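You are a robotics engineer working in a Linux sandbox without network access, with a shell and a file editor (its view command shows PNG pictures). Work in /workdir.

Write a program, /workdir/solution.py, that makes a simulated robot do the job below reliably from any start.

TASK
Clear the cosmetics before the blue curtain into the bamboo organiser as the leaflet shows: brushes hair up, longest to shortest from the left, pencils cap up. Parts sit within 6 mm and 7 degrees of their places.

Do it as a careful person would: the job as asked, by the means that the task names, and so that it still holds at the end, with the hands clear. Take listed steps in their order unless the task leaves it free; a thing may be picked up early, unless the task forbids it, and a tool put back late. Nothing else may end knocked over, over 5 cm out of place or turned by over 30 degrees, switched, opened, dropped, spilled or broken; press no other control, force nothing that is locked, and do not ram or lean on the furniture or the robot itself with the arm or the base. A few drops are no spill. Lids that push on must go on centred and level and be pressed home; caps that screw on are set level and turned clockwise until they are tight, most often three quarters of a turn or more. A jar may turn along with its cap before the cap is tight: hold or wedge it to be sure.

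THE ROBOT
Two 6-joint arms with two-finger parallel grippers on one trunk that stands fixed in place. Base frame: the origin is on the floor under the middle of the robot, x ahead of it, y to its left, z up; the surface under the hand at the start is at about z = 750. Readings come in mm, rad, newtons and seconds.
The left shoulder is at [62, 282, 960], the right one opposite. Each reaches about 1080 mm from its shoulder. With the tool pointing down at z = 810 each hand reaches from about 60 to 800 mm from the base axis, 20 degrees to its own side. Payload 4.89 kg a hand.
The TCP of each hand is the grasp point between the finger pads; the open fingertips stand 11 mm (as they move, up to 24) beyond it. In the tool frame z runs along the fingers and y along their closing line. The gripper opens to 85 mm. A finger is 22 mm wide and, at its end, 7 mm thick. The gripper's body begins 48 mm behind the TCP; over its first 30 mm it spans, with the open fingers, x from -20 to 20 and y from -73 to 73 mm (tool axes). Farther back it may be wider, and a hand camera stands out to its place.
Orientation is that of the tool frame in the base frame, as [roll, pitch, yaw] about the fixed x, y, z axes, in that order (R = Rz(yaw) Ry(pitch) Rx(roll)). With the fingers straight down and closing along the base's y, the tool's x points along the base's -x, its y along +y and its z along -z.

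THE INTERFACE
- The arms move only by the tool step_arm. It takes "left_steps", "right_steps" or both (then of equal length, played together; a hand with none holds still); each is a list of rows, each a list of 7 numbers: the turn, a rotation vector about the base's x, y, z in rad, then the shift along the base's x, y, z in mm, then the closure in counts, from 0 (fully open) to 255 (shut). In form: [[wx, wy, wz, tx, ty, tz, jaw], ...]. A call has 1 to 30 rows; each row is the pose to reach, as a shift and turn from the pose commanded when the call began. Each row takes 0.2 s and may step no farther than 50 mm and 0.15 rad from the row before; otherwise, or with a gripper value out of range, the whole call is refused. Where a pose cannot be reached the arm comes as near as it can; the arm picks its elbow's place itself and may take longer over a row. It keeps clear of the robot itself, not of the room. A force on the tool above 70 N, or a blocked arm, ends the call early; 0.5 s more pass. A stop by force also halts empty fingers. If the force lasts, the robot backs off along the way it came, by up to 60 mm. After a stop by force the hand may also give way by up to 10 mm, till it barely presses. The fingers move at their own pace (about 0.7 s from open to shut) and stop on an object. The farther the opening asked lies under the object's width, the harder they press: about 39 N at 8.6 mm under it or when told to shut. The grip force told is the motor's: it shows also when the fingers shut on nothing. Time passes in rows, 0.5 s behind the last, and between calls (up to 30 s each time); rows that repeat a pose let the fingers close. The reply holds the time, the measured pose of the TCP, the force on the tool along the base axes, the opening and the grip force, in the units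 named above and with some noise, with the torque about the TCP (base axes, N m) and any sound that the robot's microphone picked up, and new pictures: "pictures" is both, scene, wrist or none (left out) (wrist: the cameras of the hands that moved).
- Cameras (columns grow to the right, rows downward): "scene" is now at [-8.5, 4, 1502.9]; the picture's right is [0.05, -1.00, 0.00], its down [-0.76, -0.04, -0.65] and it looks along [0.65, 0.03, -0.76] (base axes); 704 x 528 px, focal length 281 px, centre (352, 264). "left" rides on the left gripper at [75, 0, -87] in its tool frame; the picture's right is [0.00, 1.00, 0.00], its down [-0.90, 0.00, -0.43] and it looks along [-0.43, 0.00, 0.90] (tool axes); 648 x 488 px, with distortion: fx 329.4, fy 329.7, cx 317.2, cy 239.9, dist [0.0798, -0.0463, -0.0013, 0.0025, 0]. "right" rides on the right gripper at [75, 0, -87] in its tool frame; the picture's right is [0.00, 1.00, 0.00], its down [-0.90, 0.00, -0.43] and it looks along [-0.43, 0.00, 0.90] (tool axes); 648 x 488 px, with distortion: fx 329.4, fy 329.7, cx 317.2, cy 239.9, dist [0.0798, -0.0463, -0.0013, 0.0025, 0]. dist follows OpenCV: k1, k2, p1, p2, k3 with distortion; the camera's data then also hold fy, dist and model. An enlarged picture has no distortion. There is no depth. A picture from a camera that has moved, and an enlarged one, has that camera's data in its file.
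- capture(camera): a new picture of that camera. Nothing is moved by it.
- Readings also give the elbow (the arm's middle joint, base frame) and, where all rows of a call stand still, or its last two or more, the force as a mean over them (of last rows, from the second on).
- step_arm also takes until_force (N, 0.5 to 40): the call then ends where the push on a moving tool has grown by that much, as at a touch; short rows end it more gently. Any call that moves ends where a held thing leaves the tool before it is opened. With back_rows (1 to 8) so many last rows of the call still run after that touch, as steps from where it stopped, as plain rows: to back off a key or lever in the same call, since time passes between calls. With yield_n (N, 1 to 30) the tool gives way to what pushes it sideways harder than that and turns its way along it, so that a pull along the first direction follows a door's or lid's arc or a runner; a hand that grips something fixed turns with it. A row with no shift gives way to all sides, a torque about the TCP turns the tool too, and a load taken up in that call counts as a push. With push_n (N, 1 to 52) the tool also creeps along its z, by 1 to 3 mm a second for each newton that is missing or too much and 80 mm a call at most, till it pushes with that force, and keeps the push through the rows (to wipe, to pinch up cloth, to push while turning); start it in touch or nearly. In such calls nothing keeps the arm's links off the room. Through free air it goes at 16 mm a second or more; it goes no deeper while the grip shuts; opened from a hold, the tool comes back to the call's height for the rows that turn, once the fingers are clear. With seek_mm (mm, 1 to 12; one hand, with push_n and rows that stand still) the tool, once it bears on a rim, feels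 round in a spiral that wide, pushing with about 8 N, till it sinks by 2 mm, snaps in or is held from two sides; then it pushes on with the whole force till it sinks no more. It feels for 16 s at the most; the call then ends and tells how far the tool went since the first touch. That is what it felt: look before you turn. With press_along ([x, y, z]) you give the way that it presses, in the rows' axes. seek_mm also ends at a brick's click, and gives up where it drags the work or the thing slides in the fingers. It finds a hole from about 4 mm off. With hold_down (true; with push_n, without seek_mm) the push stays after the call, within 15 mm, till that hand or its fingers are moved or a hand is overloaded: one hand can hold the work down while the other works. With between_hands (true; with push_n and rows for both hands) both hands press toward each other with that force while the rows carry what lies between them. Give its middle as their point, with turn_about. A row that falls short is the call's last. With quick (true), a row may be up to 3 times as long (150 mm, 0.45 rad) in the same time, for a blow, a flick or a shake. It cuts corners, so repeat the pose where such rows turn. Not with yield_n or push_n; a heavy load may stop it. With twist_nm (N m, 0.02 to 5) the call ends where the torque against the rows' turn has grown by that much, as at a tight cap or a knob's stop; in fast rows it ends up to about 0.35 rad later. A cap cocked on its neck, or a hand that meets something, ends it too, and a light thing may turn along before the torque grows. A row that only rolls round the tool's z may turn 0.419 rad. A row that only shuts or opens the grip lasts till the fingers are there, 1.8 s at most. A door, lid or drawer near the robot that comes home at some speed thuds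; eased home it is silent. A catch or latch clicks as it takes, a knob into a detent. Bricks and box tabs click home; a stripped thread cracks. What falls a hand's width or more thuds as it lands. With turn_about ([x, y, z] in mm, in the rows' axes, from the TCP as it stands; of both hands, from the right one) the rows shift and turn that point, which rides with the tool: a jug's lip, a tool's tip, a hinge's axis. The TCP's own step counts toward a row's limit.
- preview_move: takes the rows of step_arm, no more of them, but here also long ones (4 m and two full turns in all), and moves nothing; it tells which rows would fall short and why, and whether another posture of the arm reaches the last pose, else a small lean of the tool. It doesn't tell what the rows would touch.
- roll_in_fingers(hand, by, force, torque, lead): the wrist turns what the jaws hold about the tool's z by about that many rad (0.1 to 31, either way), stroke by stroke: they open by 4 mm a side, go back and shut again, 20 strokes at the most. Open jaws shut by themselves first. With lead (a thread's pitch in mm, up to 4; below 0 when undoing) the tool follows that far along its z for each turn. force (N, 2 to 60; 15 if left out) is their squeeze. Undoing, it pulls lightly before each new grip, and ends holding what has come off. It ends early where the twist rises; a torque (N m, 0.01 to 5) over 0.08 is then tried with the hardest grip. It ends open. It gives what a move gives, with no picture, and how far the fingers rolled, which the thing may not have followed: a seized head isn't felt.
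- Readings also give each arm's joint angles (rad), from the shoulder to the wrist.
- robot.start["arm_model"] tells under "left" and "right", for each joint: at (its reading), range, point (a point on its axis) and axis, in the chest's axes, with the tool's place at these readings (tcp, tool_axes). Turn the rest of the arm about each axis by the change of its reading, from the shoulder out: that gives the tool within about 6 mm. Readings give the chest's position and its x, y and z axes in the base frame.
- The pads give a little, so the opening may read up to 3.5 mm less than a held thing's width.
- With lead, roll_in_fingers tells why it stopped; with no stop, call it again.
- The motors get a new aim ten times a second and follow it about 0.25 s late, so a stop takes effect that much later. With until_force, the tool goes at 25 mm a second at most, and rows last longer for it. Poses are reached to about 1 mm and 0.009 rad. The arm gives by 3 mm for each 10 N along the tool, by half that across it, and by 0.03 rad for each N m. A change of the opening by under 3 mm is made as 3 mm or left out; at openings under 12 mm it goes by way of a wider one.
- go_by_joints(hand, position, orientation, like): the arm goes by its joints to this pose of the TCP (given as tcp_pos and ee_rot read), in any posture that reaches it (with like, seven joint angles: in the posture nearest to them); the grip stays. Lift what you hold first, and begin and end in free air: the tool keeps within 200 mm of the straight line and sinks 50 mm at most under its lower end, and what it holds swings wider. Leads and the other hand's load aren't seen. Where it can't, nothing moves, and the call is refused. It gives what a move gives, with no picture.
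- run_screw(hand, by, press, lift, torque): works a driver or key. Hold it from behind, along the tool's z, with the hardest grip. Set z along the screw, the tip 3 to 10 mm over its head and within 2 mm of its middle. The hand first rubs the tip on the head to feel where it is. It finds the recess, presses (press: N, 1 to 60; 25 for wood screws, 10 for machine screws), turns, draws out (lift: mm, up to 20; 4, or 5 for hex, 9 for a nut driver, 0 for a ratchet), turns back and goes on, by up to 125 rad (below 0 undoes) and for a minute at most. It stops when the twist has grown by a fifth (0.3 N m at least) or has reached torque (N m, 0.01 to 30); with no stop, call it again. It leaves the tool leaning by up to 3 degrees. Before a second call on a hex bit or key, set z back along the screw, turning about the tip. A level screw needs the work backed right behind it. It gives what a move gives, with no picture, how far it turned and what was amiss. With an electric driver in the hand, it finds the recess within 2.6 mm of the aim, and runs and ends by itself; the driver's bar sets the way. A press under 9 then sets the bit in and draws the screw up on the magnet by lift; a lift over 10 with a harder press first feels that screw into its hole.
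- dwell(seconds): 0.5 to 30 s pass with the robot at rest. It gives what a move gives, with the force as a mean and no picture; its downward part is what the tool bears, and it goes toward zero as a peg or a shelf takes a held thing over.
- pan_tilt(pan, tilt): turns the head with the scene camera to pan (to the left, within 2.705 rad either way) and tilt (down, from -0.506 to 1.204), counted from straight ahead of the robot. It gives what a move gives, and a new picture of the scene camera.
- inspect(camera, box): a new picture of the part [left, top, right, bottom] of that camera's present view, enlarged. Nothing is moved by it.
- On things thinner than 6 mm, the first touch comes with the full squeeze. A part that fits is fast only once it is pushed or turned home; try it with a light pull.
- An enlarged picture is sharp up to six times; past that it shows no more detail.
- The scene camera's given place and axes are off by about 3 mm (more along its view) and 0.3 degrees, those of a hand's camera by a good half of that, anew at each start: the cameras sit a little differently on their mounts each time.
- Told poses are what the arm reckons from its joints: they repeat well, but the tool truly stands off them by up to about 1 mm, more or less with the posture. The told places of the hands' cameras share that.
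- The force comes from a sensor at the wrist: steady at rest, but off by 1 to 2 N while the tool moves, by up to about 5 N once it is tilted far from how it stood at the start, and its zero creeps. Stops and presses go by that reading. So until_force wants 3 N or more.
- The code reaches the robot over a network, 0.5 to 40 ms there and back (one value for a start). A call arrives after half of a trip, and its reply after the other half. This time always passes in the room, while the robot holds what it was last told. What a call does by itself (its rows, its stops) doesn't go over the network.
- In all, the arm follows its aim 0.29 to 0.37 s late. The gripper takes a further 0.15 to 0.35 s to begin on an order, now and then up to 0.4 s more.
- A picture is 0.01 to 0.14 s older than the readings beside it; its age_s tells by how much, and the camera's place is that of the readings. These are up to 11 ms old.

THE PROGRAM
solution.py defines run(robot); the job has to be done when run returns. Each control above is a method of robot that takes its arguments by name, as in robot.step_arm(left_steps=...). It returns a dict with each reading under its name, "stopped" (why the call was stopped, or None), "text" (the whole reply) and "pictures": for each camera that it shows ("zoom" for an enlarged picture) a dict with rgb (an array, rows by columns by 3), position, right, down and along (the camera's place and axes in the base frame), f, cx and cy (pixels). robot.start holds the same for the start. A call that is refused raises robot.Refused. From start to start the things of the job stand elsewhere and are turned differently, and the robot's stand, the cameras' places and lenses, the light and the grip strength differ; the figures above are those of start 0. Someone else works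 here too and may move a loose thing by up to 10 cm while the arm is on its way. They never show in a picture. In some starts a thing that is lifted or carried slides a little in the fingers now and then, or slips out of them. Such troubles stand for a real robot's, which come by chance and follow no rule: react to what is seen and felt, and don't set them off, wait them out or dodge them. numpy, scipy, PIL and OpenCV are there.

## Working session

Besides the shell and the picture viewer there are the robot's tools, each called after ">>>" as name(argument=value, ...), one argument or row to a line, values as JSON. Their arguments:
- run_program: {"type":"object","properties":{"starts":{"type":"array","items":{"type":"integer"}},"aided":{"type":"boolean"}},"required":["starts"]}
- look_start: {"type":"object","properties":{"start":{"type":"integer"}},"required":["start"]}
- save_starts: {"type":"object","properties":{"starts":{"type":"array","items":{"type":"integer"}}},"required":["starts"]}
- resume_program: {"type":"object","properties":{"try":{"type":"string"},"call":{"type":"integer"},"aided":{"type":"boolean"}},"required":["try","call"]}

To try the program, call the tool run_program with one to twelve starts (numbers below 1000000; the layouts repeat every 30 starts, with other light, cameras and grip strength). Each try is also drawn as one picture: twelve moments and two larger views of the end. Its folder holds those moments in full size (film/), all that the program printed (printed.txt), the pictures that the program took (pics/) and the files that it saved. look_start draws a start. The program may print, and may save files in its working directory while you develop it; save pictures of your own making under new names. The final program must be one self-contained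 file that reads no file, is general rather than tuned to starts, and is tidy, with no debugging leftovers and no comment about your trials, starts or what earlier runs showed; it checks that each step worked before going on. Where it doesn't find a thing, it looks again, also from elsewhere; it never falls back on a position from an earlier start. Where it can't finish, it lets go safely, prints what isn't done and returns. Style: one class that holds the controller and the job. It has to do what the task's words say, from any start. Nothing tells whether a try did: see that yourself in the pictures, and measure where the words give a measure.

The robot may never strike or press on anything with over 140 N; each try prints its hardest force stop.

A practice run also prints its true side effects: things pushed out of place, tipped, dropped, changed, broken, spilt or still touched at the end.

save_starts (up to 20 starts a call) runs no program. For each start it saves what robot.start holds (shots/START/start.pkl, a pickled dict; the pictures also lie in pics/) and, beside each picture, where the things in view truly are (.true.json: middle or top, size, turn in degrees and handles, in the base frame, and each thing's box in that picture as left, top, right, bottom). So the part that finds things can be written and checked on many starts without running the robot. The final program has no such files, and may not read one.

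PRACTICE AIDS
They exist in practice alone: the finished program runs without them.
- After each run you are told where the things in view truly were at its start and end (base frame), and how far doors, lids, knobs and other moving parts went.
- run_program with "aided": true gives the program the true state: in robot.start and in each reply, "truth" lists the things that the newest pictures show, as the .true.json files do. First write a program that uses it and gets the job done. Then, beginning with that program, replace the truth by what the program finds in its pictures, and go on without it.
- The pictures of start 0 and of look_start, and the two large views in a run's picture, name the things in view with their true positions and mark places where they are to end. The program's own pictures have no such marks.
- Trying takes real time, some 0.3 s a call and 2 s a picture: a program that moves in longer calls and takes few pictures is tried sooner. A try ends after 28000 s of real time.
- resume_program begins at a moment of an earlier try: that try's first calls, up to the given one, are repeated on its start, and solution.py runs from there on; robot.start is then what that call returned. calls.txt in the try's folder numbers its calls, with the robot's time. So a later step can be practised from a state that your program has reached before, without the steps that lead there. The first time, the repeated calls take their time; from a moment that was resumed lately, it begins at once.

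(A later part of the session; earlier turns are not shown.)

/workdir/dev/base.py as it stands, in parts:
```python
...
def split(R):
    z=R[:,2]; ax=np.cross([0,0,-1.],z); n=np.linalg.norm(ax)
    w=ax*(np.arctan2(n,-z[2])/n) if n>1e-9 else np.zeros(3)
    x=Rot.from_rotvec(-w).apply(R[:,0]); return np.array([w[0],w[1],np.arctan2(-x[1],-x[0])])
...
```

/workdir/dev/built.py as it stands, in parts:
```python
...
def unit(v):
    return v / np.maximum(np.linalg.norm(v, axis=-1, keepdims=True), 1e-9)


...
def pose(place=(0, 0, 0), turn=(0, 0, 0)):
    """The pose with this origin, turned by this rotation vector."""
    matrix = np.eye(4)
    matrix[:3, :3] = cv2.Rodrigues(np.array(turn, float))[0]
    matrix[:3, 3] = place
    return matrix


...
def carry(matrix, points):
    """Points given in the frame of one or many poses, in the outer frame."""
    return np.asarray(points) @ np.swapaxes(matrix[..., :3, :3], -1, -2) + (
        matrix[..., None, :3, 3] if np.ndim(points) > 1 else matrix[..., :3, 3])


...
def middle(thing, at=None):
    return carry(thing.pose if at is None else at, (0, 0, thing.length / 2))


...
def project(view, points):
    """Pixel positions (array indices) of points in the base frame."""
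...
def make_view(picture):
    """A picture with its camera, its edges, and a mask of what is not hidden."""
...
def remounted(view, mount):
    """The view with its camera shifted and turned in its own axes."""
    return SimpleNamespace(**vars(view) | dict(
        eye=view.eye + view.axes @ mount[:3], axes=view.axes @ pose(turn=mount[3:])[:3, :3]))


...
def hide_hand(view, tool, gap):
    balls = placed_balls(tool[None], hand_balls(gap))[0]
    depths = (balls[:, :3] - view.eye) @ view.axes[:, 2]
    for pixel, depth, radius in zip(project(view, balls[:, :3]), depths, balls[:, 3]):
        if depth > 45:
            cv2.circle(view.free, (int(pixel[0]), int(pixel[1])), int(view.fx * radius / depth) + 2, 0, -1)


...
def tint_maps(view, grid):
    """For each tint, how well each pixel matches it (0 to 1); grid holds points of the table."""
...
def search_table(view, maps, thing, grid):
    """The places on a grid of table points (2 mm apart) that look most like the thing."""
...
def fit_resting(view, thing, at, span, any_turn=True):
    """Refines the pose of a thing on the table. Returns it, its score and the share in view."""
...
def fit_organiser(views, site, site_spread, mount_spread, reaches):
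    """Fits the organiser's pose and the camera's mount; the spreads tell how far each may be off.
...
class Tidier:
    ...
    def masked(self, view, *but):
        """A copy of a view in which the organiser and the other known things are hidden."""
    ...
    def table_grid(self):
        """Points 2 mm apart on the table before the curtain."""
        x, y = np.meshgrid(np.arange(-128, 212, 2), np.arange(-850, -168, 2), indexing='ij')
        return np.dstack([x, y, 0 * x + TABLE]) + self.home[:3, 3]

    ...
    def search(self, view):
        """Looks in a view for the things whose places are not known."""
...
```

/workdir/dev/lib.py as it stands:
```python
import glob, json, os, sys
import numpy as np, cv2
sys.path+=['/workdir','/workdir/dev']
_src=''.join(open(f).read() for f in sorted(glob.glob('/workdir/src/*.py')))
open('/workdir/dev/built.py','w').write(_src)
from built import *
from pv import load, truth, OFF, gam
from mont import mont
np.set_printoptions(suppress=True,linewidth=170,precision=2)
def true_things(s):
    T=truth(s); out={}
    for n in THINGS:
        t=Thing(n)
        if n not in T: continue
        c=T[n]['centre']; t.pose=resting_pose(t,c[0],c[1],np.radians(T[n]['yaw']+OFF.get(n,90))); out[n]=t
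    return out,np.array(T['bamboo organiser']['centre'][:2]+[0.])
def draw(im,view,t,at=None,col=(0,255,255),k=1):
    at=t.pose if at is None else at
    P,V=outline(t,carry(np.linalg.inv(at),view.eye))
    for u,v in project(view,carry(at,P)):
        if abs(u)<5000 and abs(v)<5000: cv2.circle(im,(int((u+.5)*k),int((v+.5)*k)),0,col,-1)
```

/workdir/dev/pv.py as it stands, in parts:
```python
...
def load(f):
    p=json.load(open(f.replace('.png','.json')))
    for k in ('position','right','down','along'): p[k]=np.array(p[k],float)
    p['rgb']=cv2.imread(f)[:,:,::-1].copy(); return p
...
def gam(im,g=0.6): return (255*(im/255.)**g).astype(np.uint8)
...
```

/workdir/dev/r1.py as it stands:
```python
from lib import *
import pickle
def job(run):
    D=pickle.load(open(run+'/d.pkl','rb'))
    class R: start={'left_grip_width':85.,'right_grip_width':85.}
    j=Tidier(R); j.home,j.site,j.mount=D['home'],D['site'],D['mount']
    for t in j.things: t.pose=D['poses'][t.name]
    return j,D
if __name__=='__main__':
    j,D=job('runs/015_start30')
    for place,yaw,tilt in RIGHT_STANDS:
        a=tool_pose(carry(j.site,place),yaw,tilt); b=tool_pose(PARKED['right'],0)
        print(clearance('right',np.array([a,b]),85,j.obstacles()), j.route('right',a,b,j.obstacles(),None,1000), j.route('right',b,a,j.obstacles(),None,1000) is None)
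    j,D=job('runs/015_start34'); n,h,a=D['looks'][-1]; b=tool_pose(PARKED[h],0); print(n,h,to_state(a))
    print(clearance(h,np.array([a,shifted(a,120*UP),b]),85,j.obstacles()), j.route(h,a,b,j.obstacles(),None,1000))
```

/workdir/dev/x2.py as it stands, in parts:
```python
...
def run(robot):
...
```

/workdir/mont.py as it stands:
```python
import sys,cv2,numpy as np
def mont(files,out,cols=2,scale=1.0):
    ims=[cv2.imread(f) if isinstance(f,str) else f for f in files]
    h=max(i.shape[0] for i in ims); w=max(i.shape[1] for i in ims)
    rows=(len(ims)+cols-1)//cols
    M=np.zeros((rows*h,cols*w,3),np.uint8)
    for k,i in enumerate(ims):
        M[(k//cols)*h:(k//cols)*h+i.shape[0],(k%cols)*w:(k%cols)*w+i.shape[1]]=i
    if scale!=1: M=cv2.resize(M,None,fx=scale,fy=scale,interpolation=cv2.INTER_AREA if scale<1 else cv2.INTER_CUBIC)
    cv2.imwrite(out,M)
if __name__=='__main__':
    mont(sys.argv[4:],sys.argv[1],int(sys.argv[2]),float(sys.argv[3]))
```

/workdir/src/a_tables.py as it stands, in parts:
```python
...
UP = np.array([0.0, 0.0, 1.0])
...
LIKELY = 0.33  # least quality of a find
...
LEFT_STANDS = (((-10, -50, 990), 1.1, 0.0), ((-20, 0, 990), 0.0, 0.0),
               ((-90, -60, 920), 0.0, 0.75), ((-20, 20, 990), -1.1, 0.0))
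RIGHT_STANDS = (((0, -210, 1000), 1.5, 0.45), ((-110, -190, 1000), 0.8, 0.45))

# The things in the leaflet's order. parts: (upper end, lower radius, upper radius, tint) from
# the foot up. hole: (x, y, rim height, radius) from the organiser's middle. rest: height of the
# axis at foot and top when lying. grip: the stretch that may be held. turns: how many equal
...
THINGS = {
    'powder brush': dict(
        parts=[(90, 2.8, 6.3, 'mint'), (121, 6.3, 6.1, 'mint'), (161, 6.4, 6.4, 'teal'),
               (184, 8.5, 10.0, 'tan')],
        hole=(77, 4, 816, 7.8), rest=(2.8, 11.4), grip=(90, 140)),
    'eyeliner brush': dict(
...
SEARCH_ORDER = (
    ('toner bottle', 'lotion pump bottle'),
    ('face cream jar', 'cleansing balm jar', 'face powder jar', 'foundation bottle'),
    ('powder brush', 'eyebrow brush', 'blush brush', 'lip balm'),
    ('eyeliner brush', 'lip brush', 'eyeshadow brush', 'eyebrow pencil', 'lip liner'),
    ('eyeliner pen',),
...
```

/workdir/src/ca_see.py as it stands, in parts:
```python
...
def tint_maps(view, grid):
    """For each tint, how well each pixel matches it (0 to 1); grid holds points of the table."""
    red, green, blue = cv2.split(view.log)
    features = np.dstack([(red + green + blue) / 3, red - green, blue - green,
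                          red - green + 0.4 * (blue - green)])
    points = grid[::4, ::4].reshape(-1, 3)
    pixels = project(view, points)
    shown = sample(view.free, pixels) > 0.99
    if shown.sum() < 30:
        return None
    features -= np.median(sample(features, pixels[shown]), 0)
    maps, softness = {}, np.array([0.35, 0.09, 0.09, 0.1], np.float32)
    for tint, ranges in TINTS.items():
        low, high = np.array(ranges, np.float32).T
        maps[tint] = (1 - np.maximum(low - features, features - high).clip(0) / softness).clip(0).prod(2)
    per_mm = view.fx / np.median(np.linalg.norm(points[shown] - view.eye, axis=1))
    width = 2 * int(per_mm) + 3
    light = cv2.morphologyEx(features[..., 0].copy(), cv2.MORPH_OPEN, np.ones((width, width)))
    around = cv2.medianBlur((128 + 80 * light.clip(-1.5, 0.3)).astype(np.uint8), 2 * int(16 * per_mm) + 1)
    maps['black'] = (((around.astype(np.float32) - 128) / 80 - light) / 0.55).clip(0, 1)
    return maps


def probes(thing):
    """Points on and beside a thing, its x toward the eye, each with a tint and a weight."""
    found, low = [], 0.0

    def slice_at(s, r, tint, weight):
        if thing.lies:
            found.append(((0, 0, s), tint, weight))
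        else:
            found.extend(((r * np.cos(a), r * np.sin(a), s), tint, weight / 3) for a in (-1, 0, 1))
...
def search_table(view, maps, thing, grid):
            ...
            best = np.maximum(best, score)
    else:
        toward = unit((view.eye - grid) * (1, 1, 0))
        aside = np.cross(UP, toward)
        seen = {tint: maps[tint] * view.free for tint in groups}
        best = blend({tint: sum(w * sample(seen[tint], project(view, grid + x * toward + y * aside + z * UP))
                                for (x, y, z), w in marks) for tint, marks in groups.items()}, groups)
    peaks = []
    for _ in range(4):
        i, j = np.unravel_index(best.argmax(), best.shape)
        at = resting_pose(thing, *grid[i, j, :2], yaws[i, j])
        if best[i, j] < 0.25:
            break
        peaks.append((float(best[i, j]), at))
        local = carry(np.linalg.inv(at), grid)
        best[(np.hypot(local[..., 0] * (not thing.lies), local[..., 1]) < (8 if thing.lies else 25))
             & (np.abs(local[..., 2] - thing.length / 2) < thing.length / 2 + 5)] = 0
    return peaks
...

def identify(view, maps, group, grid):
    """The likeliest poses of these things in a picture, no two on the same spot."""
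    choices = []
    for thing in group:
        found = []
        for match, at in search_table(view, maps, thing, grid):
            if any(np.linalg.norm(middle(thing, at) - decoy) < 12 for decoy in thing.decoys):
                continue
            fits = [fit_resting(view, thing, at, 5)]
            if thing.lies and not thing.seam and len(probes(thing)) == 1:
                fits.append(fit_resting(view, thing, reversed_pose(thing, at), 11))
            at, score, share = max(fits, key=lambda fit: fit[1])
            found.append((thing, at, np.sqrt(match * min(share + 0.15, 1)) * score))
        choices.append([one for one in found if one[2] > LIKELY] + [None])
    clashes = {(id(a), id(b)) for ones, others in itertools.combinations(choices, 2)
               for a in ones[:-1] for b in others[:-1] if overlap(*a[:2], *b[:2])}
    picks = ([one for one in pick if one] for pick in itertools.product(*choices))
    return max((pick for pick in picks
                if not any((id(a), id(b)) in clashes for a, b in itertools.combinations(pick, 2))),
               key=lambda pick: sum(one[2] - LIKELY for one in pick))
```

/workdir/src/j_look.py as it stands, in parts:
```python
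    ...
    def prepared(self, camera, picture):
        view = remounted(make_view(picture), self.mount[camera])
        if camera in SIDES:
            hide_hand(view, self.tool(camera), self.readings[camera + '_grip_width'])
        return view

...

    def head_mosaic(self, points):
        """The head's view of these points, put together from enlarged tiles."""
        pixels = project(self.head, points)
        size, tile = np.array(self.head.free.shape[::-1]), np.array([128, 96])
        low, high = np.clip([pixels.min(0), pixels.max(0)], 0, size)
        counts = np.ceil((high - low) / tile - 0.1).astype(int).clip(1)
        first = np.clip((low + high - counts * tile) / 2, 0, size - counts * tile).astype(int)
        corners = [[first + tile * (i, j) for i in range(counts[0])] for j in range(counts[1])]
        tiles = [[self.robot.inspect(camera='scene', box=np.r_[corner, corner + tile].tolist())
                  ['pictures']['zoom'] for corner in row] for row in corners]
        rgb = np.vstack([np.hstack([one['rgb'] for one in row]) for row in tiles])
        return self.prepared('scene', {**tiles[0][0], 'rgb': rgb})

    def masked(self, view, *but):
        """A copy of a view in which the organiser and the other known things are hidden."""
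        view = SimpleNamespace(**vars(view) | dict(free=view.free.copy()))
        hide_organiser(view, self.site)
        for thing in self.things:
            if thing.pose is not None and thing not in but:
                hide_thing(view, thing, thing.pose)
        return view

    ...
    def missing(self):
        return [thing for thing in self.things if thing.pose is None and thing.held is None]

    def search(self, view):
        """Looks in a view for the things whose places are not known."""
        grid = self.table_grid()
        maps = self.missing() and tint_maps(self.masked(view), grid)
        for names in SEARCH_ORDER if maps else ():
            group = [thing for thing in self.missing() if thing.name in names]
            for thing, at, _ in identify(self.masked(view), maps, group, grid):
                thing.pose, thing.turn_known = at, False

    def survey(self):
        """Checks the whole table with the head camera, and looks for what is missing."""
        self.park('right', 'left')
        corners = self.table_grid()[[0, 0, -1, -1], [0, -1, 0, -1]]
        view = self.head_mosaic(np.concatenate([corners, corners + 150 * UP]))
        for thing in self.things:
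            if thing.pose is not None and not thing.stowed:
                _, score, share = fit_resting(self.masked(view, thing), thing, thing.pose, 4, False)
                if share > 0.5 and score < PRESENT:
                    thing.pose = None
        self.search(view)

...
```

```bash
cd /workdir && python3 - <<'E'
p='/workdir/src/a_tables.py'; s=open(p).read()
s=s.replace("((-90, -60, 920), 0.0, 0.75)","((-35, -60, 920), 0.0, 0.7)")
open(p,'w').write(s)
E
cat >> dev/lib.py <<'E'
CAM=np.eye(4); CAM[:3,:3]=np.column_stack([[0,1,0],unit(np.array([-.9,0,-.43])),unit(np.array([-.43,0,.9]))]); CAM[:3,3]=(75,0,-87)
def tool_of(p):
    M=np.eye(4); M[:3,:3]=np.column_stack([p['right'],p['down'],p['along']]); M[:3,3]=p['position']; return M@np.linalg.inv(CAM)
def shots(run):
    """[(camera, plain or None, [zooms])] in order"""
    out=[]
    for f in sorted(glob.glob(run+'/pics/*.png'))[3:]:
        k=f.split('_')[-1][:-4]
        if k=='zoom' and json.load(open(f[:-3]+'json'))['position'][2]>1400:
            if out[-1][0]!='scene': out.append(('scene',None,[]))
        if k=='zoom': out[-1][2].append(f)
        else: out.append((k,f,[]))
    return out
def hview(f,mount=np.zeros(6),gap=85):
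    p=load(f); v=remounted(make_view(p),mount)
    if p['position'][2]<1400: hide_hand(v,tool_of(p),gap)
    return v
E
cat > dev/s1.py <<'E'
from r1 import *
import time
def stitch(fs):
    ps=[load(f) for f in fs]; W=max(round(ps[0]['cx']-p['cx']) for p in ps)+704; H=max(round(ps[0]['cy']-p['cy']) for p in ps)+528
    im=np.zeros((H,W,3),np.uint8)
    for p in ps:
        x,y=round(ps[0]['cx']-p['cx']),round(ps[0]['cy']-p['cy']); im[y:y+528,x:x+704]=p['rgb']
    return {**ps[0],'rgb':im}
def calib(run):
    s=int(run.split('start')[1]); T,o=true_things(s); S=shots(run); j,D=job(run)
    L=[hview(z[0]) for c,p,z in S[:5] if c=='left']; site=D['site'].copy(); site[2,3]=0
    site,ml,sup=fit_organiser(L,site,(5,5,.4,.03),1.7,(10,7,5,4,3,2,1.5))
    sc=[z for c,p,z in S if c=='scene']
    _,ms,sup2=fit_organiser([hview(sc[1][0])],site,(0,)*4,3.,(12,8,6,4,3,2))
    R=[hview(z[0]) for c,p,z in S if c=='right'][:2]
    _,mr,sup3=fit_organiser(R,site,(.3,.3,.3,.001),1.7,(5,4,3,2,1.5))
    j.site=site; j.home=pose(site[:3,3]*(1,1,0)); j.mount=dict(left=ml,right=mr,scene=ms)
    return j,D,T,o,S,sc,(sup,sup2,sup3)
def one(run):
    j,D,T,o,S,sc,sups=calib(run); s=int(run.split('start')[1])
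    p=stitch(sc[2]); v=remounted(make_view(p),j.mount['scene'])
    for t in j.things: t.pose=None
    t0=time.time(); j.search(v); dt=time.time()-t0
    im=gam(p['rgb'],.7)[:,:,::-1].copy(); R={}
    for t in j.things:
        if t.pose is None: continue
        draw(im,v,t)
        if t.name in T:
            d=np.linalg.norm((middle(t)-middle(T[t.name]))[:2]); flip=t.lies and not t.seam and t.pose[:3,2]@T[t.name].pose[:3,2]<.9
            R[t.name]='%2d'%min(d,99)+('F' if flip else ' ')
        else: R[t.name]=' ? '
    cv2.imwrite(f'pics/m{s}.png',im)
    print(s,(j.site[:3,3]-o).round(1),*[(j.mount[k]*[1,1,1,1e3,1e3,1e3]).round(1) for k in j.mount],np.array(sups),round(dt),flush=True)
    return R
if __name__=='__main__':
    from multiprocessing import Pool
    runs=sorted(glob.glob('runs/01[45]_*'))
    res=Pool(2).map(one,runs); print(' '*14,*[r[-2:]+' ' for r in runs])
    for n in THINGS: print(f'{n[:14]:14s}',*[R.get(n,' - ') for R in res])
E
export OMP_NUM_THREADS=1 OPENBLAS_NUM_THREADS=1; python3 dev/s1.py
```

```text
36 [ 0.  -0.5 -0.1] [ 0.4 -1.  -1.4  1.   0.6  1.9] [ 1.8  0.  -4.2  1.9  1.2 -0.7] [-2.1  2.7 -3.2 -3.4  6.6  1. ] [0.89 0.92 0.86] 6
34 [-0.5 -0.5 -0.4] [-0.3  0.2 -1.6  3.5 -4.2  1.1] [ 1.5 -0.5  2.6  3.4 -1.5  1.2] [-1.1  2.5 -5.3  3.1  2.5 -0.6] [0.86 0.86 0.91] 6
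38 [-0.8  2.3 -0.2] [ 1.3  0.9 -1.7  0.3 -2.  -1.9] [ 1.8  1.7 -1.3  6.1 -1.4 -1.8] [-4.6  2.  -4.8  2.8  0.3 -2.3] [0.87 0.92 0.91] 6
35 [ 0.5 -0.6 -0.3] [-0.7 -0.5 -0.7  3.  -2.2  1.8] [2.7 2.1 3.  2.3 1.6 1.4] [-3.3  2.1  0.4  4.3  1.6  1.3] [0.8  0.9  0.88] 6
39 [-0.8 -0.7 -0.2] [-0.3  0.7  2.2  1.9 -0.2 -2. ] [-0.3  0.2 -0.5 -4.2  0.1 -1.4] [ -1.1   3.7 -13.    0.6   0.7  -4.5] [0.89 0.91 0.89] 7
44 [ 0.4 -0.4  0.3] [-0.8 -1.1  2.6  2.2 -3.7  1.2] [-0.9  0.5  4.1  4.1 -2.4 -1.4] [-3.4  4.4 -7.1  5.7  2.5  0.5] [0.79 0.91 0.86] 6
41 [ 1.3  0.3 -0. ] [ 1.3  0.9 -2.2  3.9 -0.3 -0. ] [ 0.6  0.9  2.4  0.1 -0.1  1.4] [-3.2  2.3 -1.1  6.6  2.8  1. ] [0.88 0.91 0.91] 6
47 [-1.5  0.3  0.1] [-1.9 -0.9  2.7  2.5  0.5  2.8] [-0.3 -0.5  0.7 -2.5 -2.2  1.6] [-1.8  3.7 -8.9  1.   4.9  0.9] [0.75 0.92 0.92] 6
50 [-0.6  0.5 -0.1] [ 1.   0.8 -2.8  1.8 -0.4 -1.3] [ 1.8  0.3 -5.1  4.8 -2.   1.3] [-2.8 -1.6 -2.7  5.1 -1.  -1.7] [0.87 0.9  0.9 ] 6
58 [-0.2 -0.8 -0.1] [-0.8 -1.3  1.9  2.3  1.8 -0.9] [-1.4  0.6 -2.9  4.  -3.7 -0.3] [-1.3  3.6 -0.7  6.   4.6 -4.2] [0.86 0.92 0.92] 6
57 [ 0.1 -0.3  0.1] [-0.6  0.9  4.1 -0.1  0.8  0.6] [ 2.5  0.4  0.9  2.8 -1.1  2.3] [-2.   2.  -9.  -2.   4.8  3.1] [0.83 0.89 0.89] 6multiprocessing.pool.RemoteTraceback: 
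"""
Traceback (most recent call last):
  File "/workdir/dev/s1.py", line 20, in one
    j,D,T,o,S,sc,sups=calib(run); s=int(run.split('start')[1])
                      ~~~~~^^^^^
  File "/workdir/dev/s1.py", line 10, in calib
    s=int(run.split('start')[1]); T,o=true_things(s); S=shots(run); j,D=job(run)
                                                                        ~~~^^^^^
  File "/workdir/dev/r1.py", line 7, in job
    for t in j.things: t.pose=D['poses'][t.name]
                              ~~~~~~~~~~^^^^^^^^
KeyError: 'eyeshadow brush'
"""

The above exception was the direct cause of the following exception:

Traceback (most recent call last):
  File "/workdir/dev/s1.py", line 38, in <module>
    res=Pool(2).map(one,runs); print(' '*14,*[r[-2:]+' ' for r in runs])
KeyError: 'eyeshadow brush'
```

```bash
cd /workdir && sed -i "s/runs\/01\[45\]_\*/runs\/015_*/; s/^    print(s,(j.site/    if 0: print(s,(j.site/" dev/s1.py; export OMP_NUM_THREADS=1 OPENBLAS_NUM_THREADS=1; python3 dev/s1.py; python3 mont.py pics/a.png 2 0.65 pics/m{38,39,47,50,57,58}.png
```

```text
               30  34  35  36  38  39  41  44  47  50  57  58 
powder brush    0   1   1   1   1   2   1   1   2   0   2   2 
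eyeliner brush  1   4   1   5   2   4   1   3   2   0   1   - 
eyebrow brush   0   1   2   1   1   1   1   2   1   0   1   2 
blush brush     0   3   2   2   0   2   3   3   2   1   3   3 
lip brush       0   1   2   2   0   5   0   2   3   2   3   3 
eyeshadow brus  ?   ?   ?   ?   ?   ?   ?   ?   ?   ?   ?   ? 
lip balm        2   1   2   1   2   0   4   2   0   2   2   3 
eyeliner pen   99  99  99   3  99   3   1   2   4  99  99  99 
eyebrow pencil  2   2   1   1   3   1   1   1   3   1   2   1 
lip liner       0   1   1   1   2   1   1   1   0   1   1   2 
toner bottle    1   3   6   4   1   6   4   6   3   4   4   - 
lotion pump bo  2   3   3   3   0   2   4   4   -   2   2   5 
face cream jar  1   3   3   3   2   2   4   5   0   2   2   1 
cleansing balm  3   4  12   4   5   -   6   6   2   5   3   7 
face powder ja  1   2   4   2   1   3   4   4   2   2   2   4 
foundation bot  2   1   1   3   3   2   4   2   8   3   -   5 
```

View /workdir/pics/a.png

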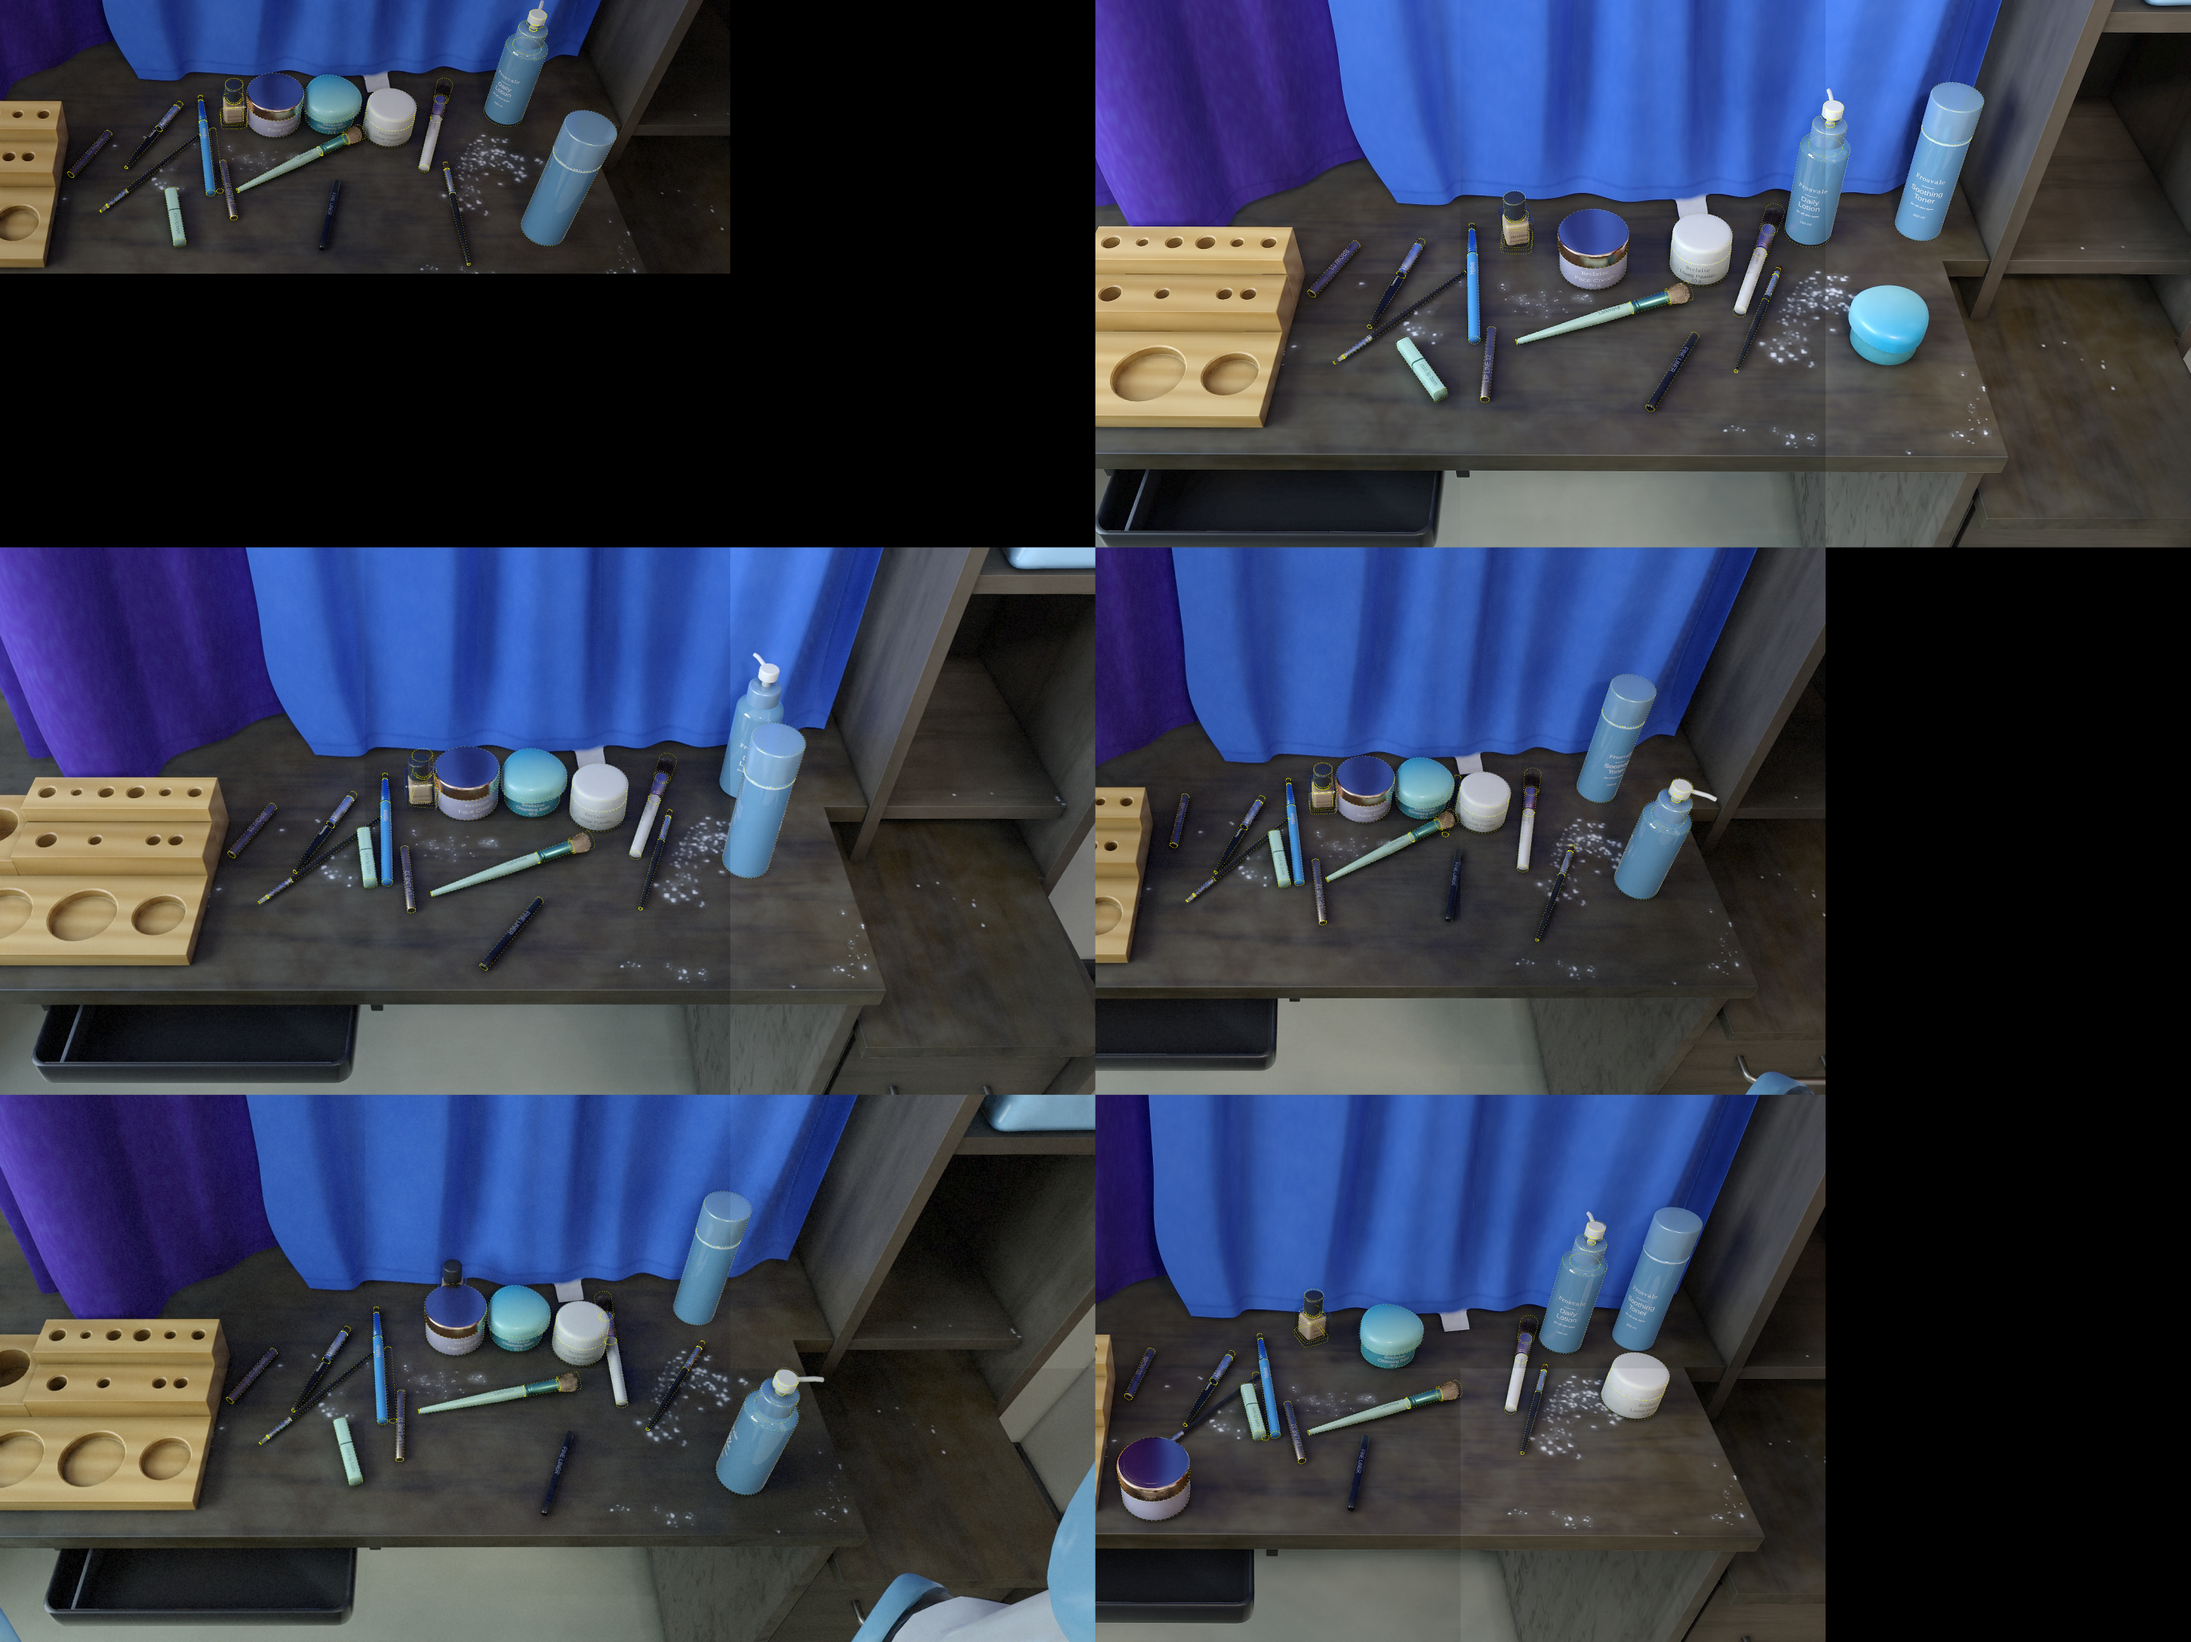

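```bash
cd /workdir && cat > dev/s2.py <<'E'
from s1 import *
ims=[]
for s in (30,34,35,38,57,58):
    j,D,T,o,S,sc,sups=calib(f'runs/015_start{s}'); p=stitch(sc[2]); v=remounted(make_view(p),j.mount['scene'])
    t=j.things[7]; t.pose=None; G=j.table_grid(); m=j.masked(v); maps=tint_maps(m,G)
    print(s,[(round(q,2),(middle(t,at)-middle(T[t.name]))[:2].round(),round(fit_resting(m,t,at,5)[1],2)) for q,at in search_table(m,maps,t,G)], round(fit_resting(m,t,T[t.name].pose,6)[1],2))
    u,w=project(v,middle(T[t.name])).astype(int); sl=np.s_[max(w-80,0):w+80,u-70:u+70]
    ims+=[cv2.resize(np.hstack([gam(p['rgb'][sl],.6)[:,:,::-1],np.dstack([maps['black'][sl]*255]*3).astype(np.uint8)]),None,fx=2,fy=2)]
mont(ims,'pics/a.png',3)
E
python3 dev/s2.py
```

```text
30 [(0.76, array([ 87., 156.]), np.float64(0.66)), (0.74, array([185., -56.]), np.float64(0.36)), (0.64, array([-7., -2.]), np.float64(0.57)), (0.62, array([163., -42.]), np.float64(0.23))] 0.54
34 [(0.75, array([195., -35.]), np.float64(0.26)), (0.71, array([ 97., 167.]), np.float64(0.53)), (0.62, array([53., 79.]), np.float64(0.32)), (0.61, array([ 53., 143.]), np.float64(0.34))] 0.53
35 [(0.82, array([ 99., 171.]), np.float64(0.56)), (0.73, array([55., 53.]), np.float64(0.37)), (0.71, array([107., 153.]), np.float64(0.48)), (0.71, array([ 85., -15.]), np.float64(0.35))] 0.63
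38 [(0.72, array([ 75., 137.]), np.float64(0.42)), (0.71, array([177., -59.]), np.float64(0.47)), (0.62, array([49., 65.]), np.float64(0.35)), (0.59, array([ 93., -15.]), np.float64(0.32))] 0.61
57 [(0.79, array([205., -14.]), np.float64(0.38)), (0.77, array([111., 180.]), np.float64(0.46)), (0.64, array([-9., -2.]), np.float64(0.51)), (0.62, array([175., 186.]), np.float64(0.33))] 0.51
58 [(0.89, array([94., 98.]), np.float64(0.34)), (0.76, array([ 92., -78.]), np.float64(0.36)), (0.72, array([98., 80.]), np.float64(0.44)), (0.71, array([ 68., -10.]), np.float64(0.36))] 0.63
```

View /workdir/pics/a.png

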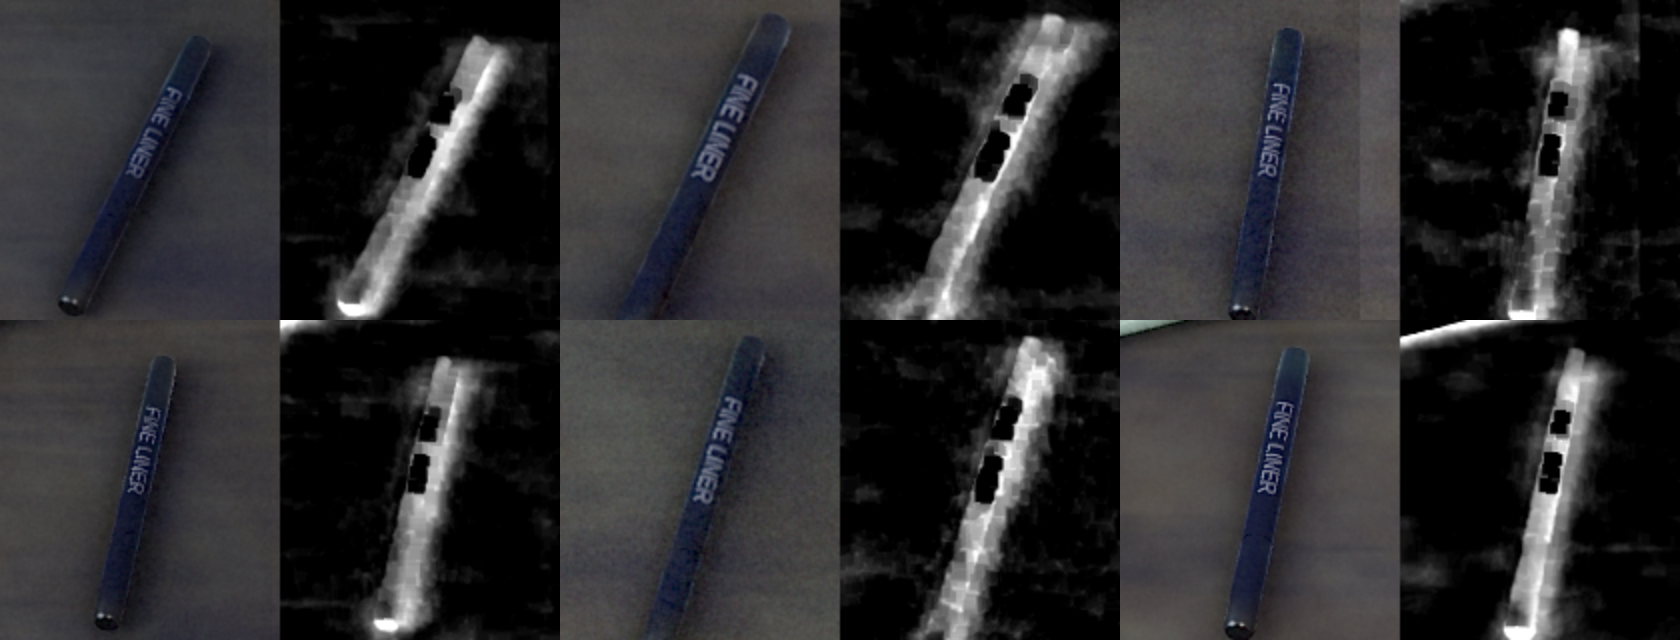

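```bash
cd /workdir && python3 - <<'E'
p='/workdir/src/ca_see.py'; s=open(p).read()
old=s[s.index("    per_mm = view.fx / np.median"):s.index("def probes(")]
new='''    per_mm = view.fx / np.median(np.linalg.norm(points[shown] - view.eye, axis=1))
    thin, wide, broad = (2 * int(half * per_mm) + 3 for half in (1.6, 3.5, 16))
    light = cv2.morphologyEx(features[..., 0] * view.free, cv2.MORPH_OPEN, np.ones((thin, thin)))
    around = cv2.medianBlur((128 + 80 * light.clip(-1.5, 0.3)).astype(np.uint8), broad)
    unshaded = 0.3 + 0.7 * cv2.erode(view.free, np.ones((wide, wide)))
    maps['black'] = (((around.astype(np.float32) - 128) / 80 - light) / 0.45).clip(0, 1) * unshaded
    return maps


'''
s=s.replace(old,new).replace("    for _ in range(4):\n        i, j = np.unravel","    for _ in range(6):\n        i, j = np.unravel")
s=s.replace("""        choices.append([one for one in found if one[2] > LIKELY] + [None])""","""        found.sort(key=lambda one: -one[2])
        choices.append([one for one in found[:3] if one[2] > LIKELY] + [None])""")
open(p,'w').write(s)
p='/workdir/src/j_look.py'; s=open(p).read()
old=s[s.index("        maps = self.missing() and"):s.index("    def survey(")]
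new='''        for names in SEARCH_ORDER:
            group = [thing for thing in self.missing() if thing.name in names]
            for thing, at, _ in identify(self.masked(view), group, grid) if group else ():
                thing.pose, thing.turn_known = at, False

'''
s=s.replace(old,new)
old=s[s.index("    def head_mosaic("):s.index("    def masked(")]
new='''    def head_mosaic(self, points):
        """The head's view of these points, put together from enlarged tiles of equal exposure."""
        whole = self.robot.capture(camera='scene')['pictures']['scene']['rgb']
        pixels, size, tile = project(self.head, points), np.array(whole.shape[1::-1]), (128, 96)
        low, high = np.clip([pixels.min(0), pixels.max(0)], 0, size)
        counts = np.ceil((high - low) / tile - 0.1).astype(int).clip(1)
        first = np.clip((low + high - counts * tile) / 2, 0, size - counts * tile).astype(int)
        pictures = []
        for j, i in np.ndindex(*counts[::-1]):
            left, top = (first + np.multiply(tile, (i, j))).tolist()
            box = [left, top, left + tile[0], top + tile[1]]
            picture = self.robot.inspect(camera='scene', box=box)['pictures']['zoom']
            gain = whole[top:box[3], left:box[2]].mean((0, 1)) / picture['rgb'].mean((0, 1))
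            pictures.append({**picture, 'rgb': picture['rgb'] * gain})
        rows = np.reshape([one['rgb'] for one in pictures], (*counts[::-1], *whole.shape))
        return self.prepared('scene', {**pictures[0], 'rgb': np.vstack([np.hstack(row) for row in rows])})

'''
s=s.replace(old,new)
s=s.replace('''        corners = self.table_grid()[[0, 0, -1, -1], [0, -1, 0, -1]]
        view = self.head_mosaic(np.concatenate([corners, corners + 150 * UP]))''','''        view = self.head_mosaic(carry(self.home, TABLE_SPAN))''')
open(p,'w').write(s)
p='/workdir/src/ca_see.py'; s=open(p).read()
s=s.replace('''def identify(view, maps, group, grid):
    """The likeliest poses of these things in a picture, no two on the same spot."""
    choices = []
    for thing in group:''','''def identify(view, group, grid):
    """The likeliest poses of these things in a picture, no two on the same spot."""
    maps, choices = tint_maps(view, grid), []
    for thing in group if maps else ():''')
open(p,'w').write(s)
p='/workdir/src/a_tables.py'; s=open(p).read()
s=s.replace("""
# The things in the leaflet's order.""","""
# Corners of the room above the table that the head camera searches, from the organiser's middle.
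TABLE_SPAN = ((-128, -170, 750), (200, -170, 800), (-128, -830, 750), (190, -830, 920))

# The things in the leaflet's order.""")
open(p,'w').write(s)
p='/workdir/dev/s1.py'; s=open(p).read()
s=s.replace("def stitch(fs):","def stitch(fs,whole=None):").replace("im[y:y+528,x:x+704]=p['rgb']","g=1\n        if whole is not None:\n            l,t=round(352-p['cx']/5.5),round(264-p['cy']/5.5); g=whole[t:t+96,l:l+128].mean((0,1))/p['rgb'].mean((0,1))\n        im[y:y+528,x:x+704]=(p['rgb']*g).clip(0,255)")
s=s.replace("p=stitch(sc[2]);","p=stitch(sc[2],load(S[0][1])['rgb']);")
open(p,'w').write(s)
E
export OMP_NUM_THREADS=1 OPENBLAS_NUM_THREADS=1; time python3 dev/s1.py;  python3 mont.py pics/a.png 2 0.5 pics/m{39,47,57,58}.png
```

```text
               30  34  35  36  38  39  41  44  47  50  57  58 
powder brush    0   1   1   1   1   2   1   1   2   0   2   1 
eyeliner brush  1   4   1   5   2   4   1   0   2   0   1   5 
eyebrow brush   0   1   2   1   1   1   1   2   1   0   1   2 
blush brush     0   3   2   2   0   2   3   4   2   0   6   4 
lip brush       0   1   2   2   1   2   0   3   3   2   2   3 
eyeshadow brus  ?   ?   ?   ?   ?   ?   ?   ?   ?   ?   ?   ? 
lip balm        2   1   2   1   2   0   0   2   0   2   2   3 
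eyeliner pen   11   5   3   3   3   3   1   2   3   2   3   2 
eyebrow pencil  2   2   1   1   3   1   0   1   4   1   2   1 
lip liner       1   1   1   1   2   1   1   1   0   1   2   2 
toner bottle    1   3   6   4   1   6   4   6   2   4   4   7 
lotion pump bo  2   3   3   3   0   2   4   4   -   2   2   5 
face cream jar  1   3   3   3   2   2   4   4   0   2   2   1 
cleansing balm  3   4   5   4   5   -   6   6   2   4   3   7 
face powder ja  1   2   4   2   1   3   4   4   2   2   2   4 
foundation bot  2   1   3   8   3   2   4   2   1   3   -   3 
real	1m6.948s
user	2m3.160s
sys	0m6.330s
```

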